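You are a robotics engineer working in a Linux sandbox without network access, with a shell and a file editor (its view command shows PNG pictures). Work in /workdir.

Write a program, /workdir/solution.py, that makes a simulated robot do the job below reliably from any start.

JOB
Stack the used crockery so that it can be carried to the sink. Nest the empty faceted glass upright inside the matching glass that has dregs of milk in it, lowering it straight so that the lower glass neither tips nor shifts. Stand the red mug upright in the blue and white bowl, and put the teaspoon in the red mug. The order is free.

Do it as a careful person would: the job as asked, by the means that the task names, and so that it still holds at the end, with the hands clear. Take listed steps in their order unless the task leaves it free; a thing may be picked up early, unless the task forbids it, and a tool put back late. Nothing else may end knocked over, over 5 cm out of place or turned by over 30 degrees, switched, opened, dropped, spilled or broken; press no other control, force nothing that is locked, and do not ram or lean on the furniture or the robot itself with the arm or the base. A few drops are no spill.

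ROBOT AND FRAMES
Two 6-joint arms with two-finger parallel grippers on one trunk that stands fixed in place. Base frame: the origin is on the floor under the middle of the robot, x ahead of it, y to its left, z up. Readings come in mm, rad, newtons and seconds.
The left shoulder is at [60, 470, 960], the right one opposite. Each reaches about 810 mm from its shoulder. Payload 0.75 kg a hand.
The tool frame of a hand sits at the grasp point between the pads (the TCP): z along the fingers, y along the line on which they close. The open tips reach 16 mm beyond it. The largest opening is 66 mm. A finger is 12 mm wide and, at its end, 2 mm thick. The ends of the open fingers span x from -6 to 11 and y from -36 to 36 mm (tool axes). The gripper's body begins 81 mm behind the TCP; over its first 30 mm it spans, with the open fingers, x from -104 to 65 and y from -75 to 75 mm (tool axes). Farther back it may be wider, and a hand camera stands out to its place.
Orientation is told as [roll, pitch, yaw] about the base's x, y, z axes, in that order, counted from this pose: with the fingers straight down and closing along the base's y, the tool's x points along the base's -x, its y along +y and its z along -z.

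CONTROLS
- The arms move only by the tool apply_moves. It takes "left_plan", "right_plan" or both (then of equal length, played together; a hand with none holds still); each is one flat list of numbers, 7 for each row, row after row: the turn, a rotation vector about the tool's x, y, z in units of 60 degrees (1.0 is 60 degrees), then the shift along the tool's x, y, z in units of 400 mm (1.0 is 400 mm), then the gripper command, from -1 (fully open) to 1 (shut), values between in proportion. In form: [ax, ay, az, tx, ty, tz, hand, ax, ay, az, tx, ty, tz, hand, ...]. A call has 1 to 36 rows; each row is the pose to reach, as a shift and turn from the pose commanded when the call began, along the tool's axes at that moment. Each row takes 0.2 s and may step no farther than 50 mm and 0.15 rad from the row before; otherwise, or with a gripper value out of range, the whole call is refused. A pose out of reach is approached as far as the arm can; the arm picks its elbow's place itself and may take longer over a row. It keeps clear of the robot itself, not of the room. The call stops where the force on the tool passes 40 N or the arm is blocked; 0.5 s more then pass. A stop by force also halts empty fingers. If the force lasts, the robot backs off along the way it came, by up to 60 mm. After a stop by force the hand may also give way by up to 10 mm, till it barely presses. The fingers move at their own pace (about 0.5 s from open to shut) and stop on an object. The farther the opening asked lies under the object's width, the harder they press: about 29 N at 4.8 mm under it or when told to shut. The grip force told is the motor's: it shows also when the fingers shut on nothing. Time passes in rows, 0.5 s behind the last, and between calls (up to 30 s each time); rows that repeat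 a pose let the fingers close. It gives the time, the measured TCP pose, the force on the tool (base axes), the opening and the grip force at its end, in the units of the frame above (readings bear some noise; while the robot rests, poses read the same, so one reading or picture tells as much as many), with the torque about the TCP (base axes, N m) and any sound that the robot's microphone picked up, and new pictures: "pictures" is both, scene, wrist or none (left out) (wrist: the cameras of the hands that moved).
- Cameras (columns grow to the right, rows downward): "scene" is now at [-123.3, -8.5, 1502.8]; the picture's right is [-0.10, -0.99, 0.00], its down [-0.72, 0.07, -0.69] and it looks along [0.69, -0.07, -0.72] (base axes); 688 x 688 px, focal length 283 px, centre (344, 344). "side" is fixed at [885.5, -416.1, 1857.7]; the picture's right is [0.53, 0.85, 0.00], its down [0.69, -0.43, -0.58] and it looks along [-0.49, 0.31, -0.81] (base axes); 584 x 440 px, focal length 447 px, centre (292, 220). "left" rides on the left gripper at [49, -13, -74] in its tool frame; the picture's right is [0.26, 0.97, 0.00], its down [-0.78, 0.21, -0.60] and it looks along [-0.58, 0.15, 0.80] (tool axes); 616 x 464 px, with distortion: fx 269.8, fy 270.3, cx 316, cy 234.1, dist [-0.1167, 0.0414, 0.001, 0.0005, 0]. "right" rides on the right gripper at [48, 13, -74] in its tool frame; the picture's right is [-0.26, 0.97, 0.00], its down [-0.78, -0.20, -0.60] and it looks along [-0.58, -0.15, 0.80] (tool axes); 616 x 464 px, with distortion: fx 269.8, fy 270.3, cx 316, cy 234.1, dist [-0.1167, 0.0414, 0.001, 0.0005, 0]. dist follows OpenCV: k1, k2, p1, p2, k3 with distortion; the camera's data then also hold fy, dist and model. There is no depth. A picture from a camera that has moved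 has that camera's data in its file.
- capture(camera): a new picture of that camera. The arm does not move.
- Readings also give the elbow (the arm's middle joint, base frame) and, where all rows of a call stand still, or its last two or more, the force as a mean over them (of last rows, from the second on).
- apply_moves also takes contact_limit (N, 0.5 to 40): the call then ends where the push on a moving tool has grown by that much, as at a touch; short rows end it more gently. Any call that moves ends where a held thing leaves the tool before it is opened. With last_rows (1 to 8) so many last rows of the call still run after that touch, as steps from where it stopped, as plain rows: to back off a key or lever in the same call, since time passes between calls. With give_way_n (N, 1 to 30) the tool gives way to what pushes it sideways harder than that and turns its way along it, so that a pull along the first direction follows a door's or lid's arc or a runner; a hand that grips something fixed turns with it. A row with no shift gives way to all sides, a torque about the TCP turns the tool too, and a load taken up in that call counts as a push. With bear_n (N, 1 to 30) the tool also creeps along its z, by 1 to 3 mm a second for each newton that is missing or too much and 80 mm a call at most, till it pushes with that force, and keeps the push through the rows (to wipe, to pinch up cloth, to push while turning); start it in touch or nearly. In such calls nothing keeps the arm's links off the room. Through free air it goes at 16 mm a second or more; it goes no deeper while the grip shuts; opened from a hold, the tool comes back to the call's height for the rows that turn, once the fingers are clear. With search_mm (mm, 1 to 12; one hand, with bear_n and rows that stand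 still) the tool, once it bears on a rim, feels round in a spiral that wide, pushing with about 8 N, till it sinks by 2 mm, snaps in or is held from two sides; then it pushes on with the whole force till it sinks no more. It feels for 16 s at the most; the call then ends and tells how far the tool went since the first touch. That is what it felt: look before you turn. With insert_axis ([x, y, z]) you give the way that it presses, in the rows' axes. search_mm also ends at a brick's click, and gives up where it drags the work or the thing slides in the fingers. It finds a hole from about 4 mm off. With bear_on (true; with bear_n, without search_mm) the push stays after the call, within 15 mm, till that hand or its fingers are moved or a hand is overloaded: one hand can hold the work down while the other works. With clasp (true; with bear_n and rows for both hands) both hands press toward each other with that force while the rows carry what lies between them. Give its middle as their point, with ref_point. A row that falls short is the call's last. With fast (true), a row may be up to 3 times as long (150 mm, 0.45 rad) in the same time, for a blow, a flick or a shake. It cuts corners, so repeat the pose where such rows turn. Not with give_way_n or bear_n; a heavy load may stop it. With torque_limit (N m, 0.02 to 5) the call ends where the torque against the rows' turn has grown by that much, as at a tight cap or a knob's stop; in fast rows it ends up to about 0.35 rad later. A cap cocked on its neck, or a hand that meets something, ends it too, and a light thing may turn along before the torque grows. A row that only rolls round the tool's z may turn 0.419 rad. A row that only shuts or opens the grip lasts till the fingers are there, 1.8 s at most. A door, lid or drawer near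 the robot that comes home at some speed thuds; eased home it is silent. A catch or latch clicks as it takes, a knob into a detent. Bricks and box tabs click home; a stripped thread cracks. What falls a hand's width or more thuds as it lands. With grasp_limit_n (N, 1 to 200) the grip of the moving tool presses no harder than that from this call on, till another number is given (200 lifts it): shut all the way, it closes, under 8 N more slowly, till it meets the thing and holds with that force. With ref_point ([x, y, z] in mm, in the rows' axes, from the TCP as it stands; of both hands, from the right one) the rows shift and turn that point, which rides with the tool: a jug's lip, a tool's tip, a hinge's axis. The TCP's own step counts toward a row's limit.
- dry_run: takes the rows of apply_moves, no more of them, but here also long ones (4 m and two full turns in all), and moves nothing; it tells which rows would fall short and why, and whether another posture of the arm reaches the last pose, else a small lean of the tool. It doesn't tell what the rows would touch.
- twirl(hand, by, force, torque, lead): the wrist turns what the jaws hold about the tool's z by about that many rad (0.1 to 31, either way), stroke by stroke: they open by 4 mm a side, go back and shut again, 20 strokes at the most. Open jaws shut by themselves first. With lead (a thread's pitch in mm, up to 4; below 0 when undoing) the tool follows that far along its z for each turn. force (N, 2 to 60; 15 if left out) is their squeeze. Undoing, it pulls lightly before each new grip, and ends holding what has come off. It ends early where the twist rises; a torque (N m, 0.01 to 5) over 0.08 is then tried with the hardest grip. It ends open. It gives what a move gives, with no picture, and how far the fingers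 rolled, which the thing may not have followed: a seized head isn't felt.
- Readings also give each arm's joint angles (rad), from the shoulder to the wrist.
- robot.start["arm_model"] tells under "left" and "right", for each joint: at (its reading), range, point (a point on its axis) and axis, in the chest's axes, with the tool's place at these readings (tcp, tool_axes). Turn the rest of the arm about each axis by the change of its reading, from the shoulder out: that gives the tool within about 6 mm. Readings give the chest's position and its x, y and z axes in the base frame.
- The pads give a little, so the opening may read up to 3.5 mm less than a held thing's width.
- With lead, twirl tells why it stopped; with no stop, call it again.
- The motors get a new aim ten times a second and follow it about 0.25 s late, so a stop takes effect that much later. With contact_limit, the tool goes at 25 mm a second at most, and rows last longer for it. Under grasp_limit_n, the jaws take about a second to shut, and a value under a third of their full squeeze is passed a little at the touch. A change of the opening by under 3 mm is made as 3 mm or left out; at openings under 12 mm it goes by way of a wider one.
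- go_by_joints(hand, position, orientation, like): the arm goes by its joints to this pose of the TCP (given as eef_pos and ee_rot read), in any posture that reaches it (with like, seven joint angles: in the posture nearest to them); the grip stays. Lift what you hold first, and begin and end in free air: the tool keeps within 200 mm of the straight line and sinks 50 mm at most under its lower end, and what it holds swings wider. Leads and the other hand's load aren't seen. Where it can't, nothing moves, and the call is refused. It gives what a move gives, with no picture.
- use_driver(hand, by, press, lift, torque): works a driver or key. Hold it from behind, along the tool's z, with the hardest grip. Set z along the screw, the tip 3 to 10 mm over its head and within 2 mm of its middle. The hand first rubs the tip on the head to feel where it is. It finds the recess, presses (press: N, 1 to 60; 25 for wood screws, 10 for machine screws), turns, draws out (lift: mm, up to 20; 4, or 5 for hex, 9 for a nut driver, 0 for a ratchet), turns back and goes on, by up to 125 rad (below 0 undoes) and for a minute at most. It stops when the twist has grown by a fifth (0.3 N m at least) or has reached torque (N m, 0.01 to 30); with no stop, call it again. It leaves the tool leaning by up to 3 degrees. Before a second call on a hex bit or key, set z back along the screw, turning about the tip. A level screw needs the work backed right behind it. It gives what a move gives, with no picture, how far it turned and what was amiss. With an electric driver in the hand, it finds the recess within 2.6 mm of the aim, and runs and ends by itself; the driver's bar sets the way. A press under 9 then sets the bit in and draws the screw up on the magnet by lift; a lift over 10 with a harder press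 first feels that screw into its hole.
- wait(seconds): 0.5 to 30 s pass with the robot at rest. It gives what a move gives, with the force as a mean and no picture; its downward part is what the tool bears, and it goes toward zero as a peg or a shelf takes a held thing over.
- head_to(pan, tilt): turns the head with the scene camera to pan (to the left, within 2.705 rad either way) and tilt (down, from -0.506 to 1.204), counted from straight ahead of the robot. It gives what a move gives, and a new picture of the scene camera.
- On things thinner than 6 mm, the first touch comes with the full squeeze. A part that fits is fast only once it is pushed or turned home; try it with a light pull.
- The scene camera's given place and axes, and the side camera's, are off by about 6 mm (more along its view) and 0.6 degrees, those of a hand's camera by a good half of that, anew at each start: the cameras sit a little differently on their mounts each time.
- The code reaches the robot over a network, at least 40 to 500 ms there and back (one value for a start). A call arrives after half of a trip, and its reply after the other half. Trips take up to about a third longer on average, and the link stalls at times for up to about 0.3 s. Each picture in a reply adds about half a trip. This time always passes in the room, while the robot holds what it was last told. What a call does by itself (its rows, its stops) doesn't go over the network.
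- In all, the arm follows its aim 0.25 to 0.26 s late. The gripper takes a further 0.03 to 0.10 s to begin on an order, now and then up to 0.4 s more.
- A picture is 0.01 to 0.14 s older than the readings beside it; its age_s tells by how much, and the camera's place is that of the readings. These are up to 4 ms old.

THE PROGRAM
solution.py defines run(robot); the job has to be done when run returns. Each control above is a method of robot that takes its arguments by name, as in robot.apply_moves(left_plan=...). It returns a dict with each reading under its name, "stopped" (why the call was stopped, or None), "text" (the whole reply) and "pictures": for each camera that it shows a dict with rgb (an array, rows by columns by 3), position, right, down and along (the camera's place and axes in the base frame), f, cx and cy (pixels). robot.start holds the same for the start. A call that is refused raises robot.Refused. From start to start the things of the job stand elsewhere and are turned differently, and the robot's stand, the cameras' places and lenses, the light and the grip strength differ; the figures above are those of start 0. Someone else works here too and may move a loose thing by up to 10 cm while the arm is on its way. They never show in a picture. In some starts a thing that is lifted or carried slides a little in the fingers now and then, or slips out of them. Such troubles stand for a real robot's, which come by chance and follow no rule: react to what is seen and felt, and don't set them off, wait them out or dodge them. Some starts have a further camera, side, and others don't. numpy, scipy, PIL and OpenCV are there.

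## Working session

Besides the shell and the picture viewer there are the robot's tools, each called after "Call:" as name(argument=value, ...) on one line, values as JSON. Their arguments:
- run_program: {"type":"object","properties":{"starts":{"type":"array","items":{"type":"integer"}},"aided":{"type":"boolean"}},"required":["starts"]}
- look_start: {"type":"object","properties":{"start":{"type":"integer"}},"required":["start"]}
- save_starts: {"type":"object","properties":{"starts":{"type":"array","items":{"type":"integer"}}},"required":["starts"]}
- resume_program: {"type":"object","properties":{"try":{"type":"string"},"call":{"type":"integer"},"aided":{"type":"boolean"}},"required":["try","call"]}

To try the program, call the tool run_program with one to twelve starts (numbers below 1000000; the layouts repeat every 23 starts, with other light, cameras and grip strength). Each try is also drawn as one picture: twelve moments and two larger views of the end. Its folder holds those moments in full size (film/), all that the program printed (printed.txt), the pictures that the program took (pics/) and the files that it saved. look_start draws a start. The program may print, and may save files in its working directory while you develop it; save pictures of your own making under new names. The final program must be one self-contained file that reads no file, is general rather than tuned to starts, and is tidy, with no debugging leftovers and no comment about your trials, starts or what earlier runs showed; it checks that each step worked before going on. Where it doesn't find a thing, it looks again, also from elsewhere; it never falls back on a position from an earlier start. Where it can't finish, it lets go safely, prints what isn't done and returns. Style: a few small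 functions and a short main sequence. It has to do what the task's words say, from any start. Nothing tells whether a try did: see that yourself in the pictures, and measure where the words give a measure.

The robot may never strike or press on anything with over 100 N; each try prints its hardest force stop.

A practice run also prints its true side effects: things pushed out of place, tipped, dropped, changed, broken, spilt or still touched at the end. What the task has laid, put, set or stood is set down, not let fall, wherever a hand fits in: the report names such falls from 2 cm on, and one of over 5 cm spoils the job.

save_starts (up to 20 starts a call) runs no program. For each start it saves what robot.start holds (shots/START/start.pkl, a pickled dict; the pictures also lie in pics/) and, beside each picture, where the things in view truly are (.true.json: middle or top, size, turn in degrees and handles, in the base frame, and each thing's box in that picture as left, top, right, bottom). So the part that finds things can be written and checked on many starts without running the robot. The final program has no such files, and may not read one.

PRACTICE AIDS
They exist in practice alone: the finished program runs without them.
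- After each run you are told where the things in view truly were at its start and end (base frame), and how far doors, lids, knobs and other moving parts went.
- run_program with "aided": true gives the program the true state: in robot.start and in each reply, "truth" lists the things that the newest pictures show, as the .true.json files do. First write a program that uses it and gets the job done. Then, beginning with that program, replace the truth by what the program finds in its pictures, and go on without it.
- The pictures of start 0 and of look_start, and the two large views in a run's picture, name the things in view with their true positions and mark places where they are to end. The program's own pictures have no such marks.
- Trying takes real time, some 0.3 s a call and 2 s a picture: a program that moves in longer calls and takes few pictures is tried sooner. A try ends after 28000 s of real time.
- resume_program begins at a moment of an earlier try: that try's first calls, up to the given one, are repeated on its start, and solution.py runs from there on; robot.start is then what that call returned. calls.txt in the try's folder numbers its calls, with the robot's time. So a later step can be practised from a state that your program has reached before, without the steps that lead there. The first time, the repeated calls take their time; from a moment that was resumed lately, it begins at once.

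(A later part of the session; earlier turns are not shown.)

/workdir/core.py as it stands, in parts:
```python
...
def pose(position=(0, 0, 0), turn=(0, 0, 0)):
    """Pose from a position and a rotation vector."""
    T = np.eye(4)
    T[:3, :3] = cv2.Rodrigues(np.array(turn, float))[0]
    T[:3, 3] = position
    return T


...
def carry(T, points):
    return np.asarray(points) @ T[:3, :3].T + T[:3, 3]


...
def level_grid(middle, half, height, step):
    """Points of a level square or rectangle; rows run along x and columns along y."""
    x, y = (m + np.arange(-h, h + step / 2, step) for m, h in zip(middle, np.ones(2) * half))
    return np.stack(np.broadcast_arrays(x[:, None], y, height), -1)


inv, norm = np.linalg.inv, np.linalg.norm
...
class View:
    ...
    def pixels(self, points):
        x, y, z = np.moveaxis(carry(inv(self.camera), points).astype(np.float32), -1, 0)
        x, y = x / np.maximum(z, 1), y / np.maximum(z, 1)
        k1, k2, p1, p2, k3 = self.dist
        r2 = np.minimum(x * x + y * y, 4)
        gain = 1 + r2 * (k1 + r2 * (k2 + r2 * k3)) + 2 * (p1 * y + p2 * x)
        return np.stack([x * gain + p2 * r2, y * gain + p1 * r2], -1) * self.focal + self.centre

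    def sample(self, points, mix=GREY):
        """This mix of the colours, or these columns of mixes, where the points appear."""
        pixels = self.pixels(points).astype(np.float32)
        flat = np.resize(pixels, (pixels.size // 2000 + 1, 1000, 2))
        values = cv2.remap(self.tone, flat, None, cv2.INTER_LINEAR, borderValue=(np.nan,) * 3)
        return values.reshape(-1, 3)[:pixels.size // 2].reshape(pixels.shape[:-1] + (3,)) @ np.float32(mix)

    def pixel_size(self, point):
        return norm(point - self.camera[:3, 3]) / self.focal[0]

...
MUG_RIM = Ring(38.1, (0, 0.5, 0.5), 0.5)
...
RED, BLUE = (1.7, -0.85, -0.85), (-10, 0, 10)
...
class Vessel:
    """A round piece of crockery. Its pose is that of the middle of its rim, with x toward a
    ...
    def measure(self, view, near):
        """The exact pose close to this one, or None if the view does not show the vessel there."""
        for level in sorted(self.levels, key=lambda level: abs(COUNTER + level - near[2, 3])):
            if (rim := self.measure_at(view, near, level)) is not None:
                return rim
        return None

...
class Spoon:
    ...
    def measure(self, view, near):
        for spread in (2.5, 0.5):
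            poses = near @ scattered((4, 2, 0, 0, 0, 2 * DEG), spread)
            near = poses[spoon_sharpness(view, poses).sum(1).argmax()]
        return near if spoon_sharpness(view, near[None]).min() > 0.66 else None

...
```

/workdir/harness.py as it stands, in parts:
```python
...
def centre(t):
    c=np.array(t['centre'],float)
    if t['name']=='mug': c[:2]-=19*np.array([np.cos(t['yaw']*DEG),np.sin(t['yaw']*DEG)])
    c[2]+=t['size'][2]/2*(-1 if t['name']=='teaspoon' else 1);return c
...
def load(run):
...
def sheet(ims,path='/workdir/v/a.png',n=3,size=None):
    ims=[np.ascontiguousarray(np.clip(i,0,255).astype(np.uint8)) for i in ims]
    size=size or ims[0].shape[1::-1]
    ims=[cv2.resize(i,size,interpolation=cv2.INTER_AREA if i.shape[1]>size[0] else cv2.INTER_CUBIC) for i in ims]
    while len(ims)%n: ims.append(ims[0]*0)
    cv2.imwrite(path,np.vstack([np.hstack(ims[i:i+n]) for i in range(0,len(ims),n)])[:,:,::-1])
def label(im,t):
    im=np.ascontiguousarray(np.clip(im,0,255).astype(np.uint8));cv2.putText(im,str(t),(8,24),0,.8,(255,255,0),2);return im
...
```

```bash
cd /workdir && cat src/f_plan.py src/g_job.py harness.py
```

```text
# ---------------------------------------------------------------- planning

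HAND_BALLS = np.array([(3.5, side * y, z, radius) for side in (1, -1) for y, z, radius in
                       ((20, -10, 10), (25, -30, 17), (29, -50, 24), (55, -85, 28))]
                      + [(0, 0, -85, 28), (49, 0, -80, 22), (-50, 0, -110, 35), (-85, 0, -112, 33),
                         (0, 0, -150, 45), (0, 0, -200, 45)])


def clearance(points, radii, things):
    """The least gap between these balls and the things, each taken as an upright cylinder."""
    gaps = [100.0]
    for thing in things:
        outline = carry(thing.pose, thing.outline())
        middle, radius = cv2.minEnclosingCircle(outline[:, :2].astype(np.float32))
        aside, above = norm(points[:, :2] - middle, axis=1) - radius, points[:, 2] - outline[:, 2].max()
        gaps.append((np.hypot(np.maximum(aside, 0), np.maximum(above, 0)) - radii).min())
    return min(gaps)


def pose_cost(hand, T, others):
    """How awkward it is for the hand to come down to this pose; infinite if it cannot."""
    room = min(hand.room(T), hand.room(raised(T, 28)), hand.room(hand.within_reach(raised(T, 110))) + 0.1)
    if room < 0:
        return np.inf
    balls, radii = carry(T, HAND_BALLS[:, :3]), HAND_BALLS[:, 3]
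    gap = min(clearance(balls, radii, others), (balls[:, 2] - radii).min() - COUNTER + 8)
    return np.inf if gap < 3 else 4 * max(0.3 - room, 0) + max(20 - gap, 0) / 10


def best_goal(hand, hold, goals, others):
    """The cheapest of these poses to bring a load to that is held so, as (cost, goal)."""
    costs = [pose_cost(hand, goal @ inv(hold), others) for goal in goals]
    travels = [abs(hand.survey.joints(goal @ inv(hold)) - hand.joints).max() for goal in goals]
    best = np.argmin(np.add(costs, 0.2 * np.array(travels)))
    return costs[best], goals[best]


def best_grasp(hands, thing, goals, others):
    """The hand and grasp that take a thing to one of these goals most easily, or None."""
    options = [(cost + pose_cost(hand, thing.pose @ grasp, others), hand, grasp)
               for hand in hands for cost, grasp in thing.grasps(hand.side)]
    best, choice = np.inf, None
    for cost, hand, grasp in sorted(options, key=lambda option: option[0]):
        if cost >= best:
            break
        cost += best_goal(hand, inv(grasp), goals, others)[0]
        if cost < best:
            best, choice = cost, (hand, grasp)
    return choice


# ---------------------------------------------------------------- the job

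class Kitchen:
    """The hands, and what is known of the counter and the things on it."""

    def __init__(self, robot, things):
        self.robot, self.things = robot, things
        self.edge = find_edge(View(robot.head_to(pan=0.0, tilt=0.8)["pictures"]["scene"]))
        self.hands = [Hand(robot, side, self.edge) for side in ("left", "right")]

    def others(self, thing):
        return [other for other in self.things if other is not thing and other.pose is not None]

    def hand_near(self, point, liked=None):
        """The hand to look at a point with; the other one gets out of its way."""
        hand = min(self.hands, key=lambda h: norm(point - shoulder(h.side)) - 200 * (h is liked))
        self.make_way_for(hand)
        return hand

    def make_way_for(self, hand):
        for other in self.hands:
            if other is not hand:
                other.park()

    def overview(self, thing):
        """Poses at which the head camera may show a thing, the likeliest first."""
        view = View(self.robot.capture(camera="scene")["pictures"]["scene"])
        for other in self.others(thing) if isinstance(thing, Spoon) else ():
            view.hide(carry(other.pose, other.outline() * 1.2))
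        return thing.candidates(view, np.array([self.edge + 160, 0, COUNTER + thing.height]), (150, 600))[:3]

    def guesses(self, thing):
        """Points round which to look for a thing: its last place, then ever less likely ones."""
        if thing.pose is not None:
            yield thing.pose[:3, 3]
        self.make_way_for(next((hand for hand in self.hands if hand.load), None))
        yield from (T[:3, 3] for T in self.overview(thing))
        for y, ahead in itertools.product(range(-500, 501, 200), (70, 210)):
            yield np.array([self.edge + ahead, y, COUNTER + thing.height])

    def free_places(self, thing):
        """Poses in which a thing could stand on the counter, well clear of the others."""
        places = [pose((self.edge + ahead, y, COUNTER + thing.height)) @ turn_z(yaw * DEG) for ahead, y, yaw
                  in itertools.product((60, 100, 140, 180), range(-400, 401, 50), range(0, 360, 30))]
        outlines = [carry(T, thing.outline()) for T in places]
        return [T for T, outline in zip(places, outlines)
                if outline[:, 0].min() > self.edge + 25 and clearance(outline, 0, self.others(thing)) > 45]


def refind(view, thing):
    """Whether the view shows a thing close to where it was, and if so, take its exact pose."""
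    if (found := thing.measure(view, thing.pose)) is not None:
        thing.pose = found
    return found is not None


def locate(kitchen, thing, liked):
    """Find a thing with an empty hand's camera and measure it from close by; gives that hand and its view."""
    for guess in kitchen.guesses(thing):
        hand = kitchen.hand_near(guess, liked)
        hand.swing(hand.lookout(guess, 200))
        wide = hand.look()
        for near in thing.candidates(wide, guess, 130)[:3]:
            if (near := thing.measure(wide, near)) is None:
                continue
            hand.swing(hand.lookout(near[:3, 3], 130, 1.2 if hand.side == "right" else -1.2))
            close = hand.look()
            if (found := thing.measure(close, near)) is not None:
                thing.pose = thing.turned([wide, close], found)
                return hand, close
    raise Trouble(f"the {thing.name} is nowhere to be seen")


def plan(kitchen, thing, target):
    """The hand and grasp for a thing, and the stopovers to choose from if it needs one."""
    others = kitchen.others(thing)
    if choice := best_grasp(kitchen.hands, thing, thing.seats(target), others):
        return *choice, None
    base = min((shoulder(hand.side) for hand in kitchen.hands), key=lambda at: norm(at - target.pose[:3, 3]))
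    places = sorted(kitchen.free_places(thing), key=lambda T: max(norm(carry(T, thing.wrist) - base), 380)
                    + 0.2 * norm((T - thing.pose)[:3, 3]))
    for first in range(0, len(places), 36):
        if choice := best_grasp(kitchen.hands, thing, places[first:first + 36], others):
            return *choice, places[first:first + 36]
    raise Trouble(f"no hand can take the {thing.name} where it stands")


def pick_up(hand, thing, grasp):
    """Come down on a thing while watching it, take it, and see that it comes along."""
    for move, height in ((hand.swing, 95), (hand.slide, 50)):
        move(hand.within_reach(raised(thing.pose @ grasp, height)))
        if not refind(hand.look(), thing):
            raise Trouble(f"the {thing.name} is no longer where it was")
    hand.grip(AJAR)
    hand.settle(raised(thing.pose @ grasp, 30))
    if (left := hand.lower(thing.pose @ grasp)) > 9:
        raise Trouble(f"the fingers do not get round the {thing.name}")
    hand.slide(raised(thing.pose @ grasp, left + 0.5))
    hand.grip(0)
    hand.load, hand.hold = thing, inv(raised(grasp, left))
    hand.slide(raised(hand.tool, 15), 3)
    return hand.look()


def carry_to(kitchen, hand, target):
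    """Lift the load over all that stands near its way, and swing it to above this tool pose."""
    way = np.linspace(hand.tool[:2, 3], target[:2, 3], 10)
    floor = 20 + max([other.pose[2, 3] for other in kitchen.others(hand.load)
                      if norm(way - other.pose[:2, 3], axis=1).min() < 280], default=COUNTER + 20)
    if hand.lowest(hand.tool) < floor - 8:
        hand.slide(hand.lifted(hand.tool, floor))
    hand.swing(hand.lifted(target, floor))


def peek(kitchen, hand, target, view):
    """A tool pose near the target from which the camera, which has this view, sees past the load."""
    goal = best_goal(hand, hand.hold, hand.load.seats(target), kitchen.others(hand.load))[1]
    over = hand.lifted(goal @ inv(hand.hold), target.pose[2, 3] + 25)
    peeks = [hand.within_reach(pose(shift) @ over) for far in (0, 50, 80, 110) for shift in spokes(12) * far]
    rim = carry(target.pose, spokes(24) * (target.ring.radius + 12))
    return max(peeks, key=lambda T: np.isfinite(view.sample(carry(view.camera @ inv(T @ hand.survey.mount), rim))).mean()
               - norm((T - over)[:3, 3]) / 600 - (hand.room(T) < 0))


def sight(kitchen, hand, target, view):
    """Find the target again, with the load in the hand and close to it."""
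    for guess in itertools.islice(kitchen.guesses(target), 4):
        target.pose = pose(guess - target.pose[:3, 3]) @ target.pose
        carry_to(kitchen, hand, peek(kitchen, hand, target, view))
        if refind(view := hand.look(), target):
            return
    raise Trouble(f"the {target.name} is no longer to be seen")


def hover(kitchen, hand, goals):
    """Bring the load over the easiest of these goals, and give that goal."""
    cost, goal = best_goal(hand, hand.hold, goals, kitchen.others(hand.load))
    if cost == np.inf:
        raise Trouble(f"the {hand.side} hand cannot reach where the {hand.load.name} is to go")
    carry_to(kitchen, hand, goal @ inv(hand.hold))
    return goal


def set_down(hand, goal, brim):
    """Lower the load straight from just over this height till it is borne, let go, and withdraw."""
    thing, target = hand.load, goal @ inv(hand.hold)
    hand.settle(hand.lifted(target, brim + 16))
    if not thing.leeway[0] < hand.lower(raised(target, -thing.depth)) - thing.depth < thing.leeway[1]:
        raise Trouble(f"the {thing.name} does not come to rest where it should")
    thing.pose = goal
    hand.let_go()
    withdraw(hand)


def withdraw(hand):
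    hand.slide(raised(hand.tool, 25), 5)
    hand.slide(hand.lifted(hand.tool, CLEAR_OF_ALL))
    hand.grip(WIDE_OPEN)


def put(kitchen, thing, target):
    """Put a thing into its target, or at least nearer to it; tells whether it is in."""
    recover(kitchen)
    seen_by, view = locate(kitchen, target, None)
    if thing.is_in(view, target):
        return True
    seen_by, _ = locate(kitchen, thing, seen_by)
    hand, grasp, stopovers = plan(kitchen, thing, target)
    if hand is not seen_by:
        locate(kitchen, thing, hand)
    kitchen.make_way_for(hand)
    view = pick_up(hand, thing, grasp)
    if stopovers:
        set_down(hand, hover(kitchen, hand, stopovers), COUNTER)
        return False
    sight(kitchen, hand, target, view)
    goal = hover(kitchen, hand, thing.seats(target))
    hand.look()
    set_down(hand, goal, target.pose[2, 3])
    hand.swing(hand.lookout(target.pose[:3, 3], 160))
    view = hand.look()
    return refind(view, target) and thing.is_in(view, target)


def recover(kitchen):
    """After trouble, set down what is still held and bring the hands clear."""
    for hand in kitchen.hands:
        if thing := hand.load:
            places = sorted(kitchen.free_places(thing), key=lambda T: norm((T - thing.pose)[:3, 3]))
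            set_down(hand, hover(kitchen, hand, places[:60]), COUNTER)
        if hand.opening < WIDE_OPEN or hand.lowest(hand.tool) < CLEAR_OF_ALL - 10:
            hand.let_go()
            withdraw(hand)


def persist(tries, step, *arguments):
    """Repeat a step till it tells that it worked; tells whether it did."""
    for _ in range(tries):
        try:
            if step(*arguments):
                return True
        except Trouble as trouble:
            print(f"Trouble: {trouble}.")
    return False


def run(robot):
    glass = Vessel("empty glass", (GLASS_RIM, GLASS_FLOOR), (90, 117))
    milk_glass = Vessel("glass with milk", (GLASS_RIM,), (90,), milk=True)
    mug = Vessel("red mug", (MUG_RIM,), (95, 109), tint=RED, handle=True)
    bowl = Vessel("bowl", (BOWL_RIM,), (68,), tint=BLUE)
    spoon = Spoon()
    kitchen = Kitchen(robot, [bowl, mug, milk_glass, glass, spoon])
    kitchen.make_way_for(None)
    for thing in kitchen.things:
        thing.pose = next(iter(kitchen.overview(thing)), None)
    for hand in kitchen.hands:
        hand.calibrate()
    for thing, target in ((glass, milk_glass), (mug, bowl), (spoon, mug)):
        if not persist(5, put, kitchen, thing, target):
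            print(f"Not done: the {thing.name} is not in the {target.name}.")
    persist(3, lambda: recover(kitchen) or True)
    kitchen.make_way_for(None)
import pickle,sys,numpy as np,traceback,time,cv2
np.set_printoptions(suppress=True,precision=1,linewidth=220)
import core
DEG=core.DEG
class Wrap:
    def __init__(s,robot):
        s._r=robot;s.start=robot.start;s.Refused=robot.Refused;s.last=robot.start;s.n=0;s.tr={};s.pic=None;s.t=0;s.note(robot.start)
    def note(s,r):
        s.t=r.get('time',s.t)
        for n in set(t['name'] for t in r.get('truth',[])): s.tr[n]=sorted([t for t in r['truth'] if t['name']==n and 'centre' in t],key=lambda t:-t['centre'][1])
        s.now=[t for t in r.get('truth',[]) if t['name'] in NAMES.values()]
    def __getattr__(s,n):
        f=getattr(s._r,n)
        def g(**k):
            r=f(**k);s.n+=1;s.last=r;s.note(r)
            if r.get('pictures'): s.pic=list(r['pictures'].values())[0]
            if r.get('stopped'): print('   STOP',s.n,r['stopped'][:200])
            for l in r['text'].split('\n'):
                if 'sound' in l or 'heard' in l: print('   SOUND',s.n,l)
            return r
        return g
NAMES={'empty glass':'faceted glass','glass with milk':'faceted glass','red mug':'mug','bowl':'cereal bowl','teaspoon':'teaspoon'}
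def centre(t):
    c=np.array(t['centre'],float)
    if t['name']=='mug': c[:2]-=19*np.array([np.cos(t['yaw']*DEG),np.sin(t['yaw']*DEG)])
    c[2]+=t['size'][2]/2*(-1 if t['name']=='teaspoon' else 1);return c
def desc(T): return 'None' if T is None else f'{T[:3,3]} yaw {core.heading(T[:,0])/DEG:.0f} tilt {np.arccos(min(1,T[2,2]))/DEG:.1f}'
def wrap(fn):
    def run(robot):
        w=Wrap(robot);views=[];calls=[];t0=time.time()
        def tru(thing,T):
            ts=[t for t in w.now if t['name']==NAMES[thing.name]]
            if not ts or T is None: return ''
            t=min(ts,key=lambda t:core.norm(centre(t)-T[:3,3]));return f'| err {T[:3,3]-centre(t)} true yaw {t["yaw"]} tilt {t["tilt"]}'
        def patch(o,n,after=None,before=None):
            f=getattr(o,n)
            def g(*a,**k):
                if before: before(*a,**k)
                r=f(*a,**k)
                if after: after(r,*a,**k)
                return r
            setattr(o,n,g)
        def hv(v,pic,tool,mount,gap):
            v.k=len(views);views.append(dict(pic={**pic,'rgb':cv2.imencode('.png',pic['rgb'])[1]},tool=tool,mount=mount,gap=gap,truth=w.now,call=w.n))
        patch(core,'hand_view',hv)
        last={}
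        patch(core,'fit_rim',lambda r,*a:last.update(a=r[1]))
        patch(core,'spoon_sharpness',lambda r,*a:last.update(a=r[0].min()))
        for cls in(core.Vessel,core.Spoon):
            def after(r,th,v,near):
                calls.append(('measure',th.name,v.k,near,r))
                print(f' v{v.k} c{w.n} {th.name}: a={last.get("a",0):.2f}',desc(r),'' if r is None else f'd {(r-near)[:3,3]}',tru(th,r if r is not None else near))
            patch(cls,'measure',after)
            def after(r,th,v,tool,hold):
                T=None if r is None else tool@r
                calls.append(('held',th.name,v.k,tool@hold,T))
                print(f' v{v.k} c{w.n} HELD {th.name}: a={last.get("a",0):.2f}',desc(T),'' if r is None else f'hold {r[:3,3]} chg {core.difference(r,hold)*(1,1,1,57,57,57)}',tru(th,T if r is not None else tool@hold))
            patch(cls,'measure_held',after)
            patch(cls,'turned',lambda r,th,*a:print('  located',th.name,desc(r),tru(th,r)))
            patch(cls,'is_in',lambda r,th,*a:print(f'  IS_IN v{a[0].k}',th.name,r,round(float(getattr(th,'strength',last.get('a',0))),2),desc(th.pose),r and [(t['name'][:5],*map(int,t['centre']),t['tilt']) for t in w.now]))
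        steps=[]
        low={}
        def sent(r,h,aims):
            if 'T' in low:
                d=core.difference(h.tool,low['T']);steps.append(f'{(h.aim-low["T"])[2,3]:.0f}:{d[2]:.1f}/{h.reply[h.side+"_contact_force"][2]:.0f}');low['d']=d
        patch(core.Hand,'send',sent)
        def lowered(r,h,T): print(f'   lower c{w.n} left {r:.1f} gap {h.gap} off',low['d'][:2],' '.join(steps[:1]+['..']+steps[1:][-6:]));low.clear()
        patch(core.Hand,'lower',lowered,before=lambda h,T:(steps.clear(),low.update(T=T)))
        patch(core.Hand,'settle',lambda r,h,T:core.norm(core.difference(h.tool,T)*(1,1,.5,80,80,40))>2 and print(f'   settle c{w.n} off',core.difference(h.tool,T)*(1,1,1,57,57,57)))
        patch(core.Hand,'calibrate',lambda r,h:print('calib',h.side,len(h.survey.views),h.survey.errors[:6]/DEG,(h.survey.mount-h.told_mount)[:3,3]))
        patch(core.Hand,'let_go',before=lambda h:print('  let go',h.gap,h.load and desc(h.tool@h.hold)))
        patch(core,'plan',lambda r,k,th,t:print(f'PLAN t{w.t:.0f}',th.name,r[0].side,'tilt',round(np.arcsin(r[1][2,0])/DEG),r[0].survey.joints(th.pose@r[1]),'relay' if r[2] else '',r[0].survey.errors[:6]/DEG,r[0].survey.errors[6:9],len(r[0].survey.matches)))
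        patch(core.Kitchen,'overview',lambda r,k,th:print('overview',th.name,[T[:2,3].round() for T in r]))
        try: fn(w)
        finally:
            print('END t',w.t,'calls',w.n,'real',round(time.time()-t0))
            pickle.dump(dict(views=views,calls=calls),open('log.pkl','wb'))
    return run
def load(run):
    import glob
    D=pickle.load(open(glob.glob(f'/workdir/runs/{run}*/log.pkl')[0],'rb'))
    class L:
        calls=D['calls'];raw=D['views']
        def __len__(s): return len(D['views'])
        def __getitem__(s,k):
            d=D['views'][k];pic={**d['pic'],'rgb':cv2.imdecode(d['pic']['rgb'],1)}
            v=core.hand_view(pic,d['tool'],d['mount'],d['gap']);v.rgb=pic['rgb'];v.tool=d['tool'];v.truth=d['truth'];v.gap=d['gap'];v.k=k;return v
    return L()
def sheet(ims,path='/workdir/v/a.png',n=3,size=None):
    ims=[np.ascontiguousarray(np.clip(i,0,255).astype(np.uint8)) for i in ims]
    size=size or ims[0].shape[1::-1]
    ims=[cv2.resize(i,size,interpolation=cv2.INTER_AREA if i.shape[1]>size[0] else cv2.INTER_CUBIC) for i in ims]
    while len(ims)%n: ims.append(ims[0]*0)
    cv2.imwrite(path,np.vstack([np.hstack(ims[i:i+n]) for i in range(0,len(ims),n)])[:,:,::-1])
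def label(im,t):
    im=np.ascontiguousarray(np.clip(im,0,255).astype(np.uint8));cv2.putText(im,str(t),(8,24),0,.8,(255,255,0),2);return im
def ortho(v,P): return np.nan_to_num(np.exp(v.sample(P,np.eye(3)))-10)
```

```bash
cd /workdir && cat t25.py t13.py t12.py lv.py; ls runs; ls runs/010_start4; tail -30 runs/010_start4/printed.txt
```

```text
import sys
from harness import *
from core import *
sp=Spoon();mug=Vessel("red mug", (MUG_RIM,), (95, 109), tint=RED, handle=True)
bowl = Vessel("bowl", (BOWL_RIM,), (68,), tint=BLUE);glass = Vessel("empty glass", (GLASS_RIM, GLASS_FLOOR), (90, 117));milk=Vessel("glass with milk", (GLASS_RIM,), (90,), milk=True)
for run in sys.argv[1:]:
    V=load(run)
    for k in range(len(V)):
        v=V[k]
        if v.gap<20: continue
        for t in v.truth:
            c=centre(t);ray=carry(inv(v.tool),c)
            if norm(ray[:2])>70 or ray[2]>300: continue
            if t['name']=='teaspoon' and t['tilt']<10:
                T=pose(np.r_[t['centre'][:2],920])@turn_z(t['yaw']*DEG);t0=time.time()
                cs=sp.candidates(v,T[:3,3]+(20,20,0),130)[:3];t1=time.time()-t0;line=''
                for q in cs:
                    m=sp.measure(v,q);d=inv(T)@(q if m is None else m)
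                    line+=f' | {d[:2,3]} {heading(d[:,0])/DEG:.0f} {"X" if m is None else spoon_sharpness(v,m[None])[0]*100}'
                print(run,k,'spoon',line,round(t1,1))
            if t['name']=='mug':
                mug.pose=mug.measure(v,pose(c))
                if mug.pose is not None: print(run,k,'mug',mug.pose[:3,3]-c,'spoon in',sp.is_in(v,mug),round(sp.strength,2),[t['tilt'] for t in v.truth if t['name']=='teaspoon'])
            if t['name']=='cereal bowl':
                cs=bowl.candidates(v,c+(20,20,0),130);bowl.pose=bowl.measure(v,cs[0]) if cs else None
                print(run,k,'bowl',len(cs),None if bowl.pose is None else (bowl.pose[:3,3]-c,mug.is_in(v,bowl)))
            if t['name']=='faceted glass' and t['centre'][1]<-280 and t['centre'][2]<970:
                cs=milk.candidates(v,c+(20,20,0),130);milk.pose=milk.measure(v,pose(c))
                print(run,k,'milk',len(cs),None if milk.pose is None else (milk.pose[:3,3]-c,glass.is_in(v,milk)),[t['centre'][2] for t in v.truth if t['name']=='faceted glass'])
from harness import *
from core import *
from t12 import truth
import time
K=dict(bowl=Vessel('bowl',BOWL_RIM,68,tint=BLUE),mug=Vessel('mug',MUG_RIM,95,tint=RED,handle=True),milk=Vessel('m',GLASS_RIM,90,milk=True),glass=Vessel('g',GLASS_RIM,90))
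for s in range(int(sys.argv[1]),int(sys.argv[2])):
    d=pickle.load(open(f'shots/{s}/start.pkl','rb'));v=View(d['pictures']['scene']);T=truth(s);t0=time.time()
    P=level_grid((320,0),(180,300),COUNTER-38,3);prof=np.nanmedian(v.sample(P,(0,.5,.5)),axis=1);edge=P[(prof[2:]-prof[:-2]).argmax()+1,0,0]
    out=[]
    for n,k in K.items():
        c=list(k.candidates(v,np.array([edge+170,0,920+k.height]),(160,600)))
        rank=[i for i,(r,_) in enumerate(c) if norm(r[:2,3]-centre(T[n])[:2])<45]
        out.append(f'{n} {rank[:1]} '+'/'.join(f'{x:.2f}' for _,x in c[:2]))
        if n=='mug' and rank:
            r,x=k.turn_to_handle(v,c[rank[0]][0]);out[-1]+=f' h{(heading(r[:,0])/DEG-T[n]["yaw"]+180)%360-180:.0f}({x:.2f})'
    c=match_spoon(v,np.array([edge+130,0,920]),(130,500),np.arange(0,360,6)*DEG)
    out.append('spoon '+' '.join(f'{x:.2f}'+(f'*{(heading(r[:,0])/DEG-T["spoon"]["yaw"]+180)%360-180:.0f}' if norm(r[:2,3]-T['spoon']['centre'][:2])<40 else f'({r[0,3]-edge:.0f},{r[1,3]:.0f})') for r,x in c))
    print(s,' | '.join(out),round(time.time()-t0,1))
from harness import *
from core import *
import json,glob,time
def centre(t):
    c=np.array(t['centre'],float)
    if t['name']=='mug': c[:2]-=19*np.array([np.cos(t['yaw']*DEG),np.sin(t['yaw']*DEG)])
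    c[2]+=t['size'][2]/2;return c
def truth(s):
    th={}
    for f in glob.glob(f'shots/{s}/pics/*.true.json'):
        for t in json.load(open(f))['things']:
            if 'centre' in t: th[(t['name'],tuple(t['centre']))]=t
    g=lambda n:sorted([t for k,t in th.items() if k[0]==n],key=lambda t:-t['centre'][1])
    return dict(bowl=g('cereal bowl')[0],mug=g('mug')[0],glass=g('faceted glass')[0],milk=g('faceted glass')[1],spoon=g('teaspoon')[0])
if __name__=='__main__':
  for s in range(int(sys.argv[1]),int(sys.argv[2])):
    d=pickle.load(open(f'shots/{s}/start.pkl','rb'));v=View(d['pictures']['scene']);T=truth(s);t0=time.time()
    P=level_grid((320,0),(180,300),COUNTER-38,3);prof=np.nanmedian(v.sample(P,(0,.5,.5)),axis=1);edge=P[(prof[2:]-prof[:-2]).argmax()+1,0,0]
    out=[]
    for n,R,z in(('bowl',BOWL_RIM,988),('mug',MUG_RIM,1015),('milk',MILK,937),('glass',GLASS_RIM,1010)):
        P=level_grid((edge+170,0),(160,600),z,2.5);sc=R.score(v,poses_at(P))
        c=centre(T[n]);near=norm(P[...,:2]-c[:2],axis=-1)<35
        far=~near
        if n=='glass': far&=norm(P[...,:2]-centre(T['milk'])[:2],axis=-1)>60
        k=np.unravel_index(np.where(near,sc,0).argmax(),sc.shape);j=np.unravel_index(np.where(far,sc,0).argmax(),sc.shape)
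        out.append(f'{n} {sc[k]:.2f}/{sc[j]:.2f} {(P[k]-c)[:2].round().astype(int)}'+('!!' if sc[j]>sc[k] else ''))
    print(s,edge,' | '.join(out),round(time.time()-t0,1))
import sys
from harness import *
from core import *
V=load(sys.argv[1]);idx=[int(a) for a in sys.argv[2:]] or range(len(V))
R={'empty glass':40.2,'glass with milk':40.2,'red mug':37.3,'bowl':73}
ims=[]
for k in idx:
    v=V[k];im=np.clip(v.rgb*1.3,0,255).astype(np.uint8)
    for n,name,j,near,r in V.calls:
        if j==k:
            P=spokes(30)*R[name] if name in R else spoon_edges()[0].reshape(-1,3)[::2]
            for u in v.pixels(carry(near if r is None else r,P)): cv2.circle(im,tuple(np.clip(u,-99,999).astype(int)),2,(255,0,255) if r is None else (0,255,0),-1)
    ims.append(label(im,k))
n=len(idx)
sheet(ims,n=3 if n<10 else 4 if n<17 else 6,size=(616,464) if n<10 else (462,348) if n<17 else (308,232))
003_start2
004_start2
004_start4
004_start5
005_start2
006_start2
007_start2
008_start2
009_start4
010_start1
010_start4
calls.txt
film
film.png
log.pkl
pics
printed.txt
solution.py
 v78 c355 red mug: a=1.00 [ 397.3  357.5 1034.5] yaw -96 tilt 1.6 d [-3.9  1.9  2.7] | err [-5.4  2.6  7. ] true yaw -95.0 tilt 3
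 v79 c357 HELD teaspoon: a=1.00 [ 415.   367.5 1121.9] yaw -149 tilt 68.1 hold [-39.2   0.   38.1] chg [0. 0. 0. 0. 0. 0.] | err [-1.   3.5 16.9] true yaw -150.0 tilt 77
   settle c358 off [ 0.2 -0.4  1.4 -0.  -0.1  0.2]
   lower c366 left 43.8 gap 8.2 1161:1.0,-0.3,-0.9/10 1153:0.3,-0.4,-1.1/9 1145:0.4,0.4,-0.3/9 1137:0.2,0.0,0.6/8 1129:-0.4,0.8,-0.5/8 1121:-0.1,0.1,-0.4/3 1113:0.2,1.2,1.6/6 1105:-0.6,0.5,3.2/7
Trouble: the teaspoon does not come to rest where it should.
   settle c371 off [-0.7 -1.  -1.2 -0.2  0.1 -0.3]
   lower c375 left 0.2 gap 8.2 946:0.3,0.4,-0.1/7 943:0.9,0.5,0.3/6 940:0.4,0.7,0.3/5 938:-0.2,-0.2,0.2/11
  let go 8.2 [338.7  49.8 920.1] yaw -90 tilt 0.1
 v80 c381 red mug: a=1.00 [ 397.6  357.1 1036.7] yaw 0 tilt 0.5 d [-0.1  0.5  2.2] | err [-5.   2.1  9.2] true yaw -95.0 tilt 3
 v81 c383 red mug: a=1.00 [ 400.2  355.8 1031.8] yaw 0 tilt 2.1 d [ 2.6 -1.2 -4.9] | err [-2.4  0.9  4.3] true yaw -95.0 tilt 3
  located red mug [ 400.2  355.8 1031.8] yaw -96 tilt 2.1 | err [-2.4  0.9  4.3] true yaw -95.0 tilt 3
 v82 c385 teaspoon: a=0.35 None  | err [  8. -91.   0.] true yaw -91.0 tilt 0
 v82 c385 teaspoon: a=0.56 [338.  41. 920.] yaw -88 tilt 0.0 d [-2.  3.  0.] | err [1. 2. 0.] true yaw -91.0 tilt 0
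 v83 c387 teaspoon: a=0.50 [340.  40. 920.] yaw -90 tilt 0.0 d [ 2. -1.  0.] | err [3. 1. 0.] true yaw -91.0 tilt 0
  located teaspoon [340.  40. 920.] yaw -90 tilt 0.0 | err [3. 1. 0.] true yaw -91.0 tilt 0
PLAN t756 teaspoon left tilt -25 [-0.8  0.2  1.7 -0.3  0.9  1. ]  [ 1.9 -0.1 -0.  -3.6  0.9 -3. ] [-0.4 -0.8  0.9] 64
 v84 c389 teaspoon: a=0.57 [338.  44. 920.] yaw -87 tilt 0.0 d [-2.  4.  0.] | err [1. 5. 0.] true yaw -91.0 tilt 0
 v85 c391 teaspoon: a=0.58 [337.  46. 920.] yaw -89 tilt 0.0 d [-1.  2.  0.] | err [0. 7. 0.] true yaw -91.0 tilt 0
   settle c393 off [ 0.9  0.3  0.7 -0.2  0.1  0.5]
   lower c401 left 3.1 gap 28.2 956:0.8,0.4,-0.1/8 952:0.0,1.0,0.6/7 949:0.5,0.9,0.1/8 946:-0.6,0.9,-1.5/7 943:-0.3,0.6,-1.2/5 940:0.8,-0.8,0.0/1 937:-0.0,-0.9,1.4/10 935:-0.0,-0.8,3.1/9
 v86 c405 HELD teaspoon: a=0.58 [334.7  47.9 930.6] yaw -89 tilt 0.8 hold [-39.1   0.   38.3] chg [0. 0. 0. 0. 0. 0.] | err [ 1.7  6.9 -1.4] true yaw -90.0 tilt 1
 v87 c406 HELD teaspoon: a=0.58 [334.7  47.9 930.6] yaw -89 tilt 0.8 hold [-39.1   0.   38.3] chg [0. 0. 0. 0. 0. 0.] | err [ 1.7  6.9 -1.4] true yaw -90.0 tilt 1
 v88 c409 HELD teaspoon: a=0.58 [ 307.6  355.4 1122. ] yaw -165 tilt 67.4 hold [-39.1   0.   38.3] chg [0. 0. 0. 0. 0. 0.] | err [ 4.6  2.4 11. ] true yaw -166.0 tilt 71
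 v88 c409 red mug: a=1.00 [ 397.7  357.6 1033.5] yaw -96 tilt 1.7 d [-2.5  1.7  1.8] | err [-5.   2.6  6. ] true yaw -95.0 tilt 3
 v89 c411 HELD teaspoon: a=1.00 [ 414.3  370.  1122.2] yaw -149 tilt 67.8 hold [-39.1   0.   38.3] chg [0. 0. 0. 0. 0. 0.] | err [ 3.3  5.  11.2] true yaw -150.0 tilt 71
   settle c413 off [ 0.4 -0.1 -0.7  0.  -0.1 -0.1]
   lower c431 left 1.3 gap 8.2 1158:0.1,0.2,-0.4/9 1150:-0.0,0.4,-0.9/10 1142:-0.3,0.1,0.2/9 1134:0.3,0.9,1.2/8 1126:-0.0,0.0,-0.3/7 1118:-0.2,0.7,1.1/6 1110:-0.3,0.6,0.2/9 1102:0.8,-0.2,1.2/8 1094:0.1,0.7,0.1/8 1088:-0.5,0.7,0.4/7 1083:-0.0,0.3,0.7/8 1079:-0.3,1.2,-1.0/7 1076:0.1,0.2,0.3/7 1073:-0.0,-0.3,-0.6/6 1070:-0.2,0.0,-1.0/8 1067:-0.3,0.2,0.6/7 1064:1.4,0.6,0.7/9 1064:1.0,0.4,1.3/6
  let go 8.2 [ 416.9  368.1 1010.4] yaw -149 tilt 68.3
  IS_IN teaspoon True [('faceted glass', [442.0, -380.0, 992.0], 0), ('faceted glass', [442.0, -380.0, 965.0], 0), ('mug', [401.0, 335.0, 980.0], 4), ('cereal bowl', [403.0, 348.0, 954.0], 0), ('teaspoon', [423.0, 368.0, 1003.0], 68)]
END t 856.4 calls 438 real 1136
```

```bash
cd /workdir && python t25.py 010_start4 010_start1 2>&1 | grep -E "spoon in" | head -60; cat runs/010_start4/calls.txt | tail -12
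```

```text
010_start4 42 mug [-0.3  0.2  0.5] spoon in True 0.17 [0]
010_start4 55 mug [1.6 0.9 0.5] spoon in True 0.31 [0]
010_start4 56 mug [ 2.8 -0.6  0.5] spoon in True 0.31 [0]
010_start4 57 mug [ 2.9 -0.2  0.5] spoon in False 0.12 [0]
010_start4 58 mug [ 3.6 -0.8  0.5] spoon in False 0.11 [0]
010_start4 61 mug [ 2.9 -0.4  0.5] spoon in True 0.33 [0]
010_start4 62 mug [ 2.9 -0.6  0.5] spoon in True 0.29 [0]
010_start4 63 mug [ 3.8 -0.4  0.5] spoon in False 0.11 [0]
010_start4 64 mug [ 2.8 -0.4  0.5] spoon in False 0.12 [0]
010_start4 69 mug [-1.5  1.2  1. ] spoon in False 0.11 [0]
010_start4 70 mug [-2.6  1.4  3. ] spoon in True 0.16 [0]
010_start4 71 mug [-1.2  1.6  0.6] spoon in False 0.11 [0]
010_start4 80 mug [-3.4  1.9  5.1] spoon in True 0.17 [0]
010_start4 81 mug [-2.   1.8  0.7] spoon in False 0.11 [0]
010_start4 90 mug [-2.3  2.7  2.8] spoon in True 0.4 [68]
010_start1 43 mug [-0.1  0.   0.5] spoon in True 0.17 [0]
010_start1 44 mug [-0.2  0.2  0.5] spoon in True 0.16 [0]
010_start1 45 mug [-0.5  0.   0.5] spoon in False 0.12 [0]
010_start1 46 mug [-0.8  0.5  0.5] spoon in True 0.16 [0]
010_start1 51 mug [-2.6 -1.6  0.8] spoon in False 0.11 [0]
010_start1 52 mug [-3.4 -0.6  2.1] spoon in True 0.25 [0]
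010_start1 53 mug [-3.1 -1.1  0.2] spoon in False 0.14 [0]
010_start1 62 mug [-3.   0.2  2.4] spoon in True 0.18 [0]
010_start1 63 mug [-3.   0.3  0.5] spoon in False 0.14 [0]
010_start1 72 mug [-2.7  0.2  1.8] spoon in True 0.28 [75]
427 832.0 s apply_moves
428 833.4 s apply_moves
429 834.7 s apply_moves
430 836.3 s apply_moves
431 837.6 s apply_moves
432 839.0 s apply_moves
433 841.4 s apply_moves
434 842.7 s apply_moves
435 844.3 s apply_moves
436 852.0 s apply_moves
437 852.3 s capture
438 856.4 s apply_moves
```

```bash
cd /workdir && cat > crop2.py <<'EOF'
from harness import *
from core import *
ims=[]
for run,ks in (('010_start4',(42,55,61,70,80,90)),('010_start1',(43,52,62,63,72))):
    V=load(run)
    for k in ks:
        v=V[k];t=[t for t in v.truth if t['name']=='mug'][0];c=centre(t)
        u=v.pixels(c).astype(int);r=int(62/v.pixel_size(c))
        im=np.pad(v.rgb,((300,300),(300,300),(0,0)))[u[1]+300-r:u[1]+300+r,u[0]+300-r:u[0]+300+r]
        ims.append(label(cv2.resize(im,(380,380),interpolation=cv2.INTER_CUBIC)*1.2,f'{run[-1]}:{k}'))
sheet(ims,n=4)
EOF
python crop2.py
```

```text
(no output)
```

View /workdir/v/a.png

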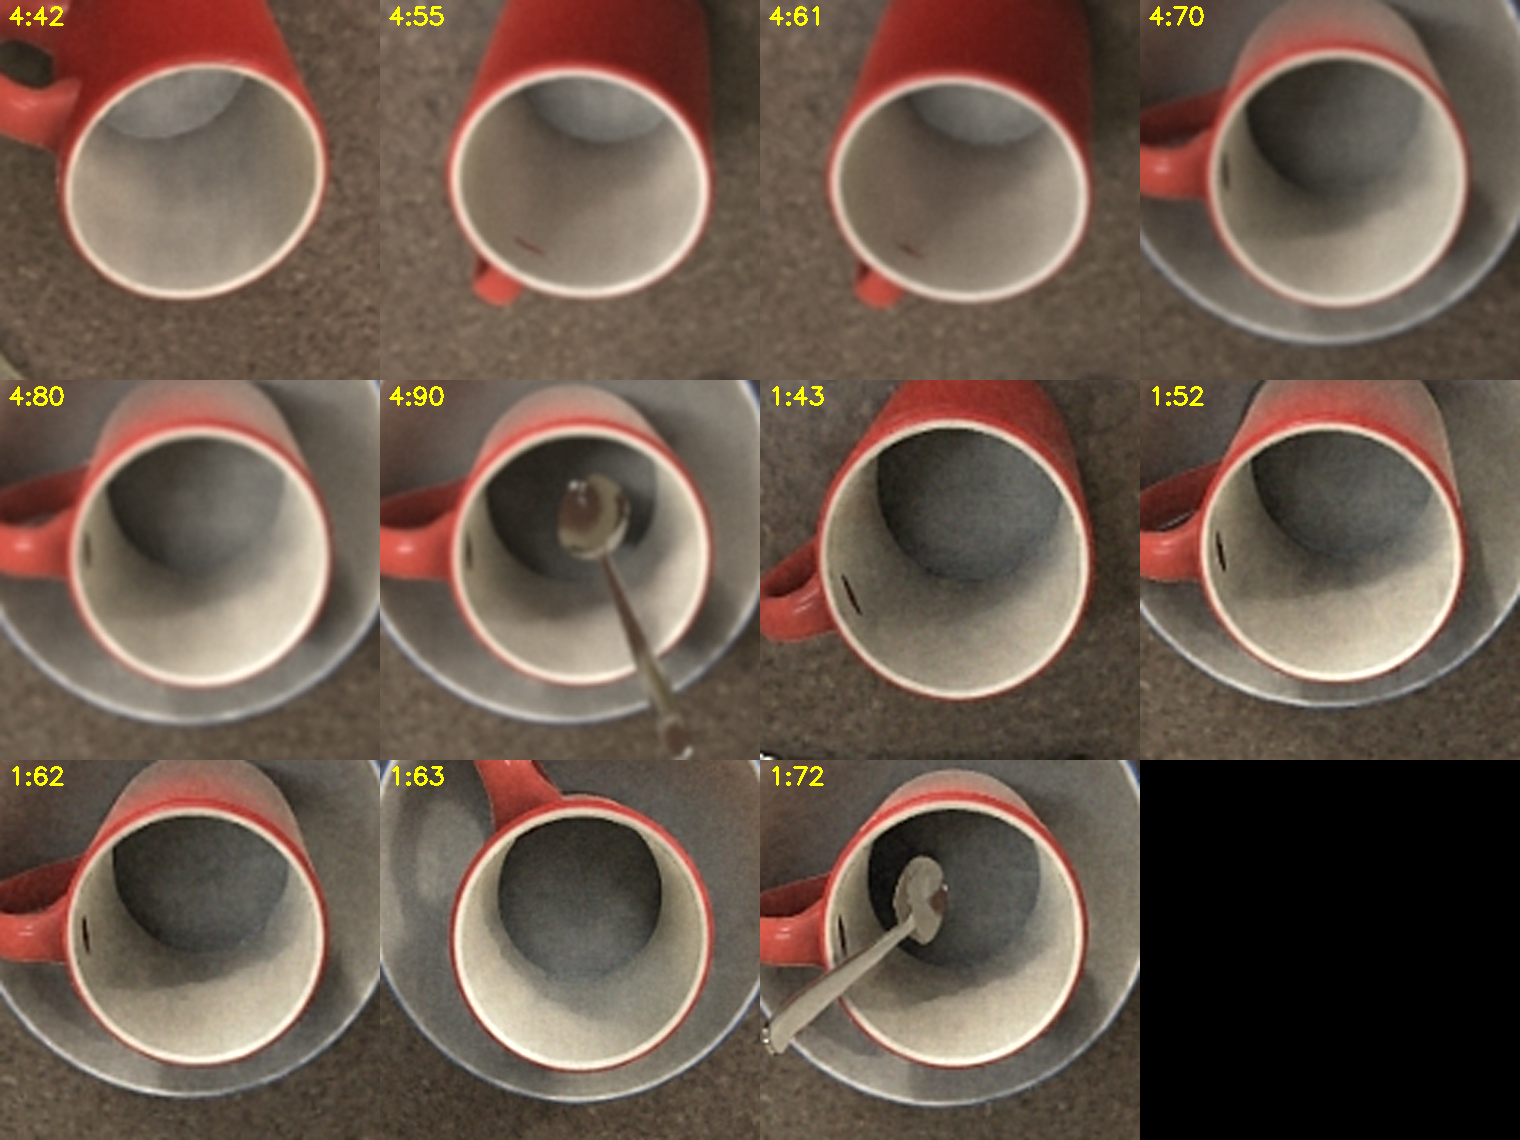

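```bash
cd /workdir && cat > t26.py <<'EOF'
from harness import *
from core import *
mug=Vessel("red mug", (MUG_RIM,), (95, 109), tint=RED, handle=True)
def share(view,rim,show=None):
    mouth=level_grid((0,0),40,0,1.0);eye=carry(inv(rim),view.camera[:3,3])
    floor=eye+(mouth-eye)*(1+88/eye[2])
    grey=view.sample(carry(rim,mouth))
    detail=abs(cv2.GaussianBlur(grey,(0,0),1)-cv2.GaussianBlur(grey,(0,0),2))
    ok=(norm(mouth,axis=-1)<30)&(abs(norm(floor[...,:2],axis=-1)-33)>8)
    if show is not None: show.append(np.dstack([np.nan_to_num(detail)*3000,ok*60,np.nan_to_num(np.exp(grey))]))
    d=detail[ok]
    return [(d>t).mean()*100 for t in (0.02,0.03,0.04)],np.nanmedian(d)*1000
ims=[]
for run in sys.argv[1:]:
    V=load(run)
    for k in range(len(V)):
        v=V[k]
        if v.gap<20: continue
        for t in v.truth:
            c=centre(t);ray=carry(inv(v.tool),c)
            if norm(ray[:2])>70 or ray[2]>300 or t['name']!='mug': continue
            rim=mug.measure(v,pose(c))
            if rim is not None:
                s=share(v,rim,ims);print(run,k,np.array(s[0]),round(s[1],1),[t['tilt'] for t in v.truth if t['name']=='teaspoon']);ims[-1]=label(cv2.resize(ims[-1],(240,240)),k)
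sheet(ims,n=7)
EOF
python t26.py 010_start4 010_start1
```

```text
010_start4 42 [0. 0. 0.] 3.8 [0]
010_start4 55 [1.3 0.7 0.5] 3.6 [0]
010_start4 56 [1.3 1.  0.9] 4.2 [0]
010_start4 57 [8.6 3.7 1.8] 5.4 [0]
010_start4 58 [10.5  5.4  3.2] 7.4 [0]
010_start4 61 [1.1 0.8 0.4] 3.3 [0]
010_start4 62 [1.8 0.9 0.8] 3.7 [0]
010_start4 63 [7.5 3.7 1.4] 5.2 [0]
010_start4 64 [9.9 5.3 2.9] 7.0 [0]
010_start4 69 [10.5  2.1  1.2] 7.6 [0]
010_start4 70 [5.  0.3 0. ] 5.2 [0]
010_start4 71 [2.7 0.1 0. ] 5.3 [0]
010_start4 80 [4.  1.  0.2] 5.4 [0]
010_start4 81 [2.9 0.2 0. ] 5.2 [0]
010_start4 90 [37.6 27.6 20.8] 13.9 [68]
010_start1 43 [8.2 1.3 0.6] 7.7 [0]
010_start1 44 [7.7 2.3 0.8] 7.0 [0]
010_start1 45 [12.4  3.7  2.1] 8.0 [0]
010_start1 46 [8.8 2.8 1.6] 8.1 [0]
010_start1 51 [20.3  8.7  4.5] 8.6 [0]
010_start1 52 [13.5  5.   1.7] 7.2 [0]
010_start1 53 [8.8 1.8 0.4] 6.9 [0]
010_start1 62 [18.6  7.3  2.1] 7.8 [0]
010_start1 63 [8.4 2.  0.4] 7.0 [0]
010_start1 72 [36.1 24.5 19. ] 12.8 [75]
```

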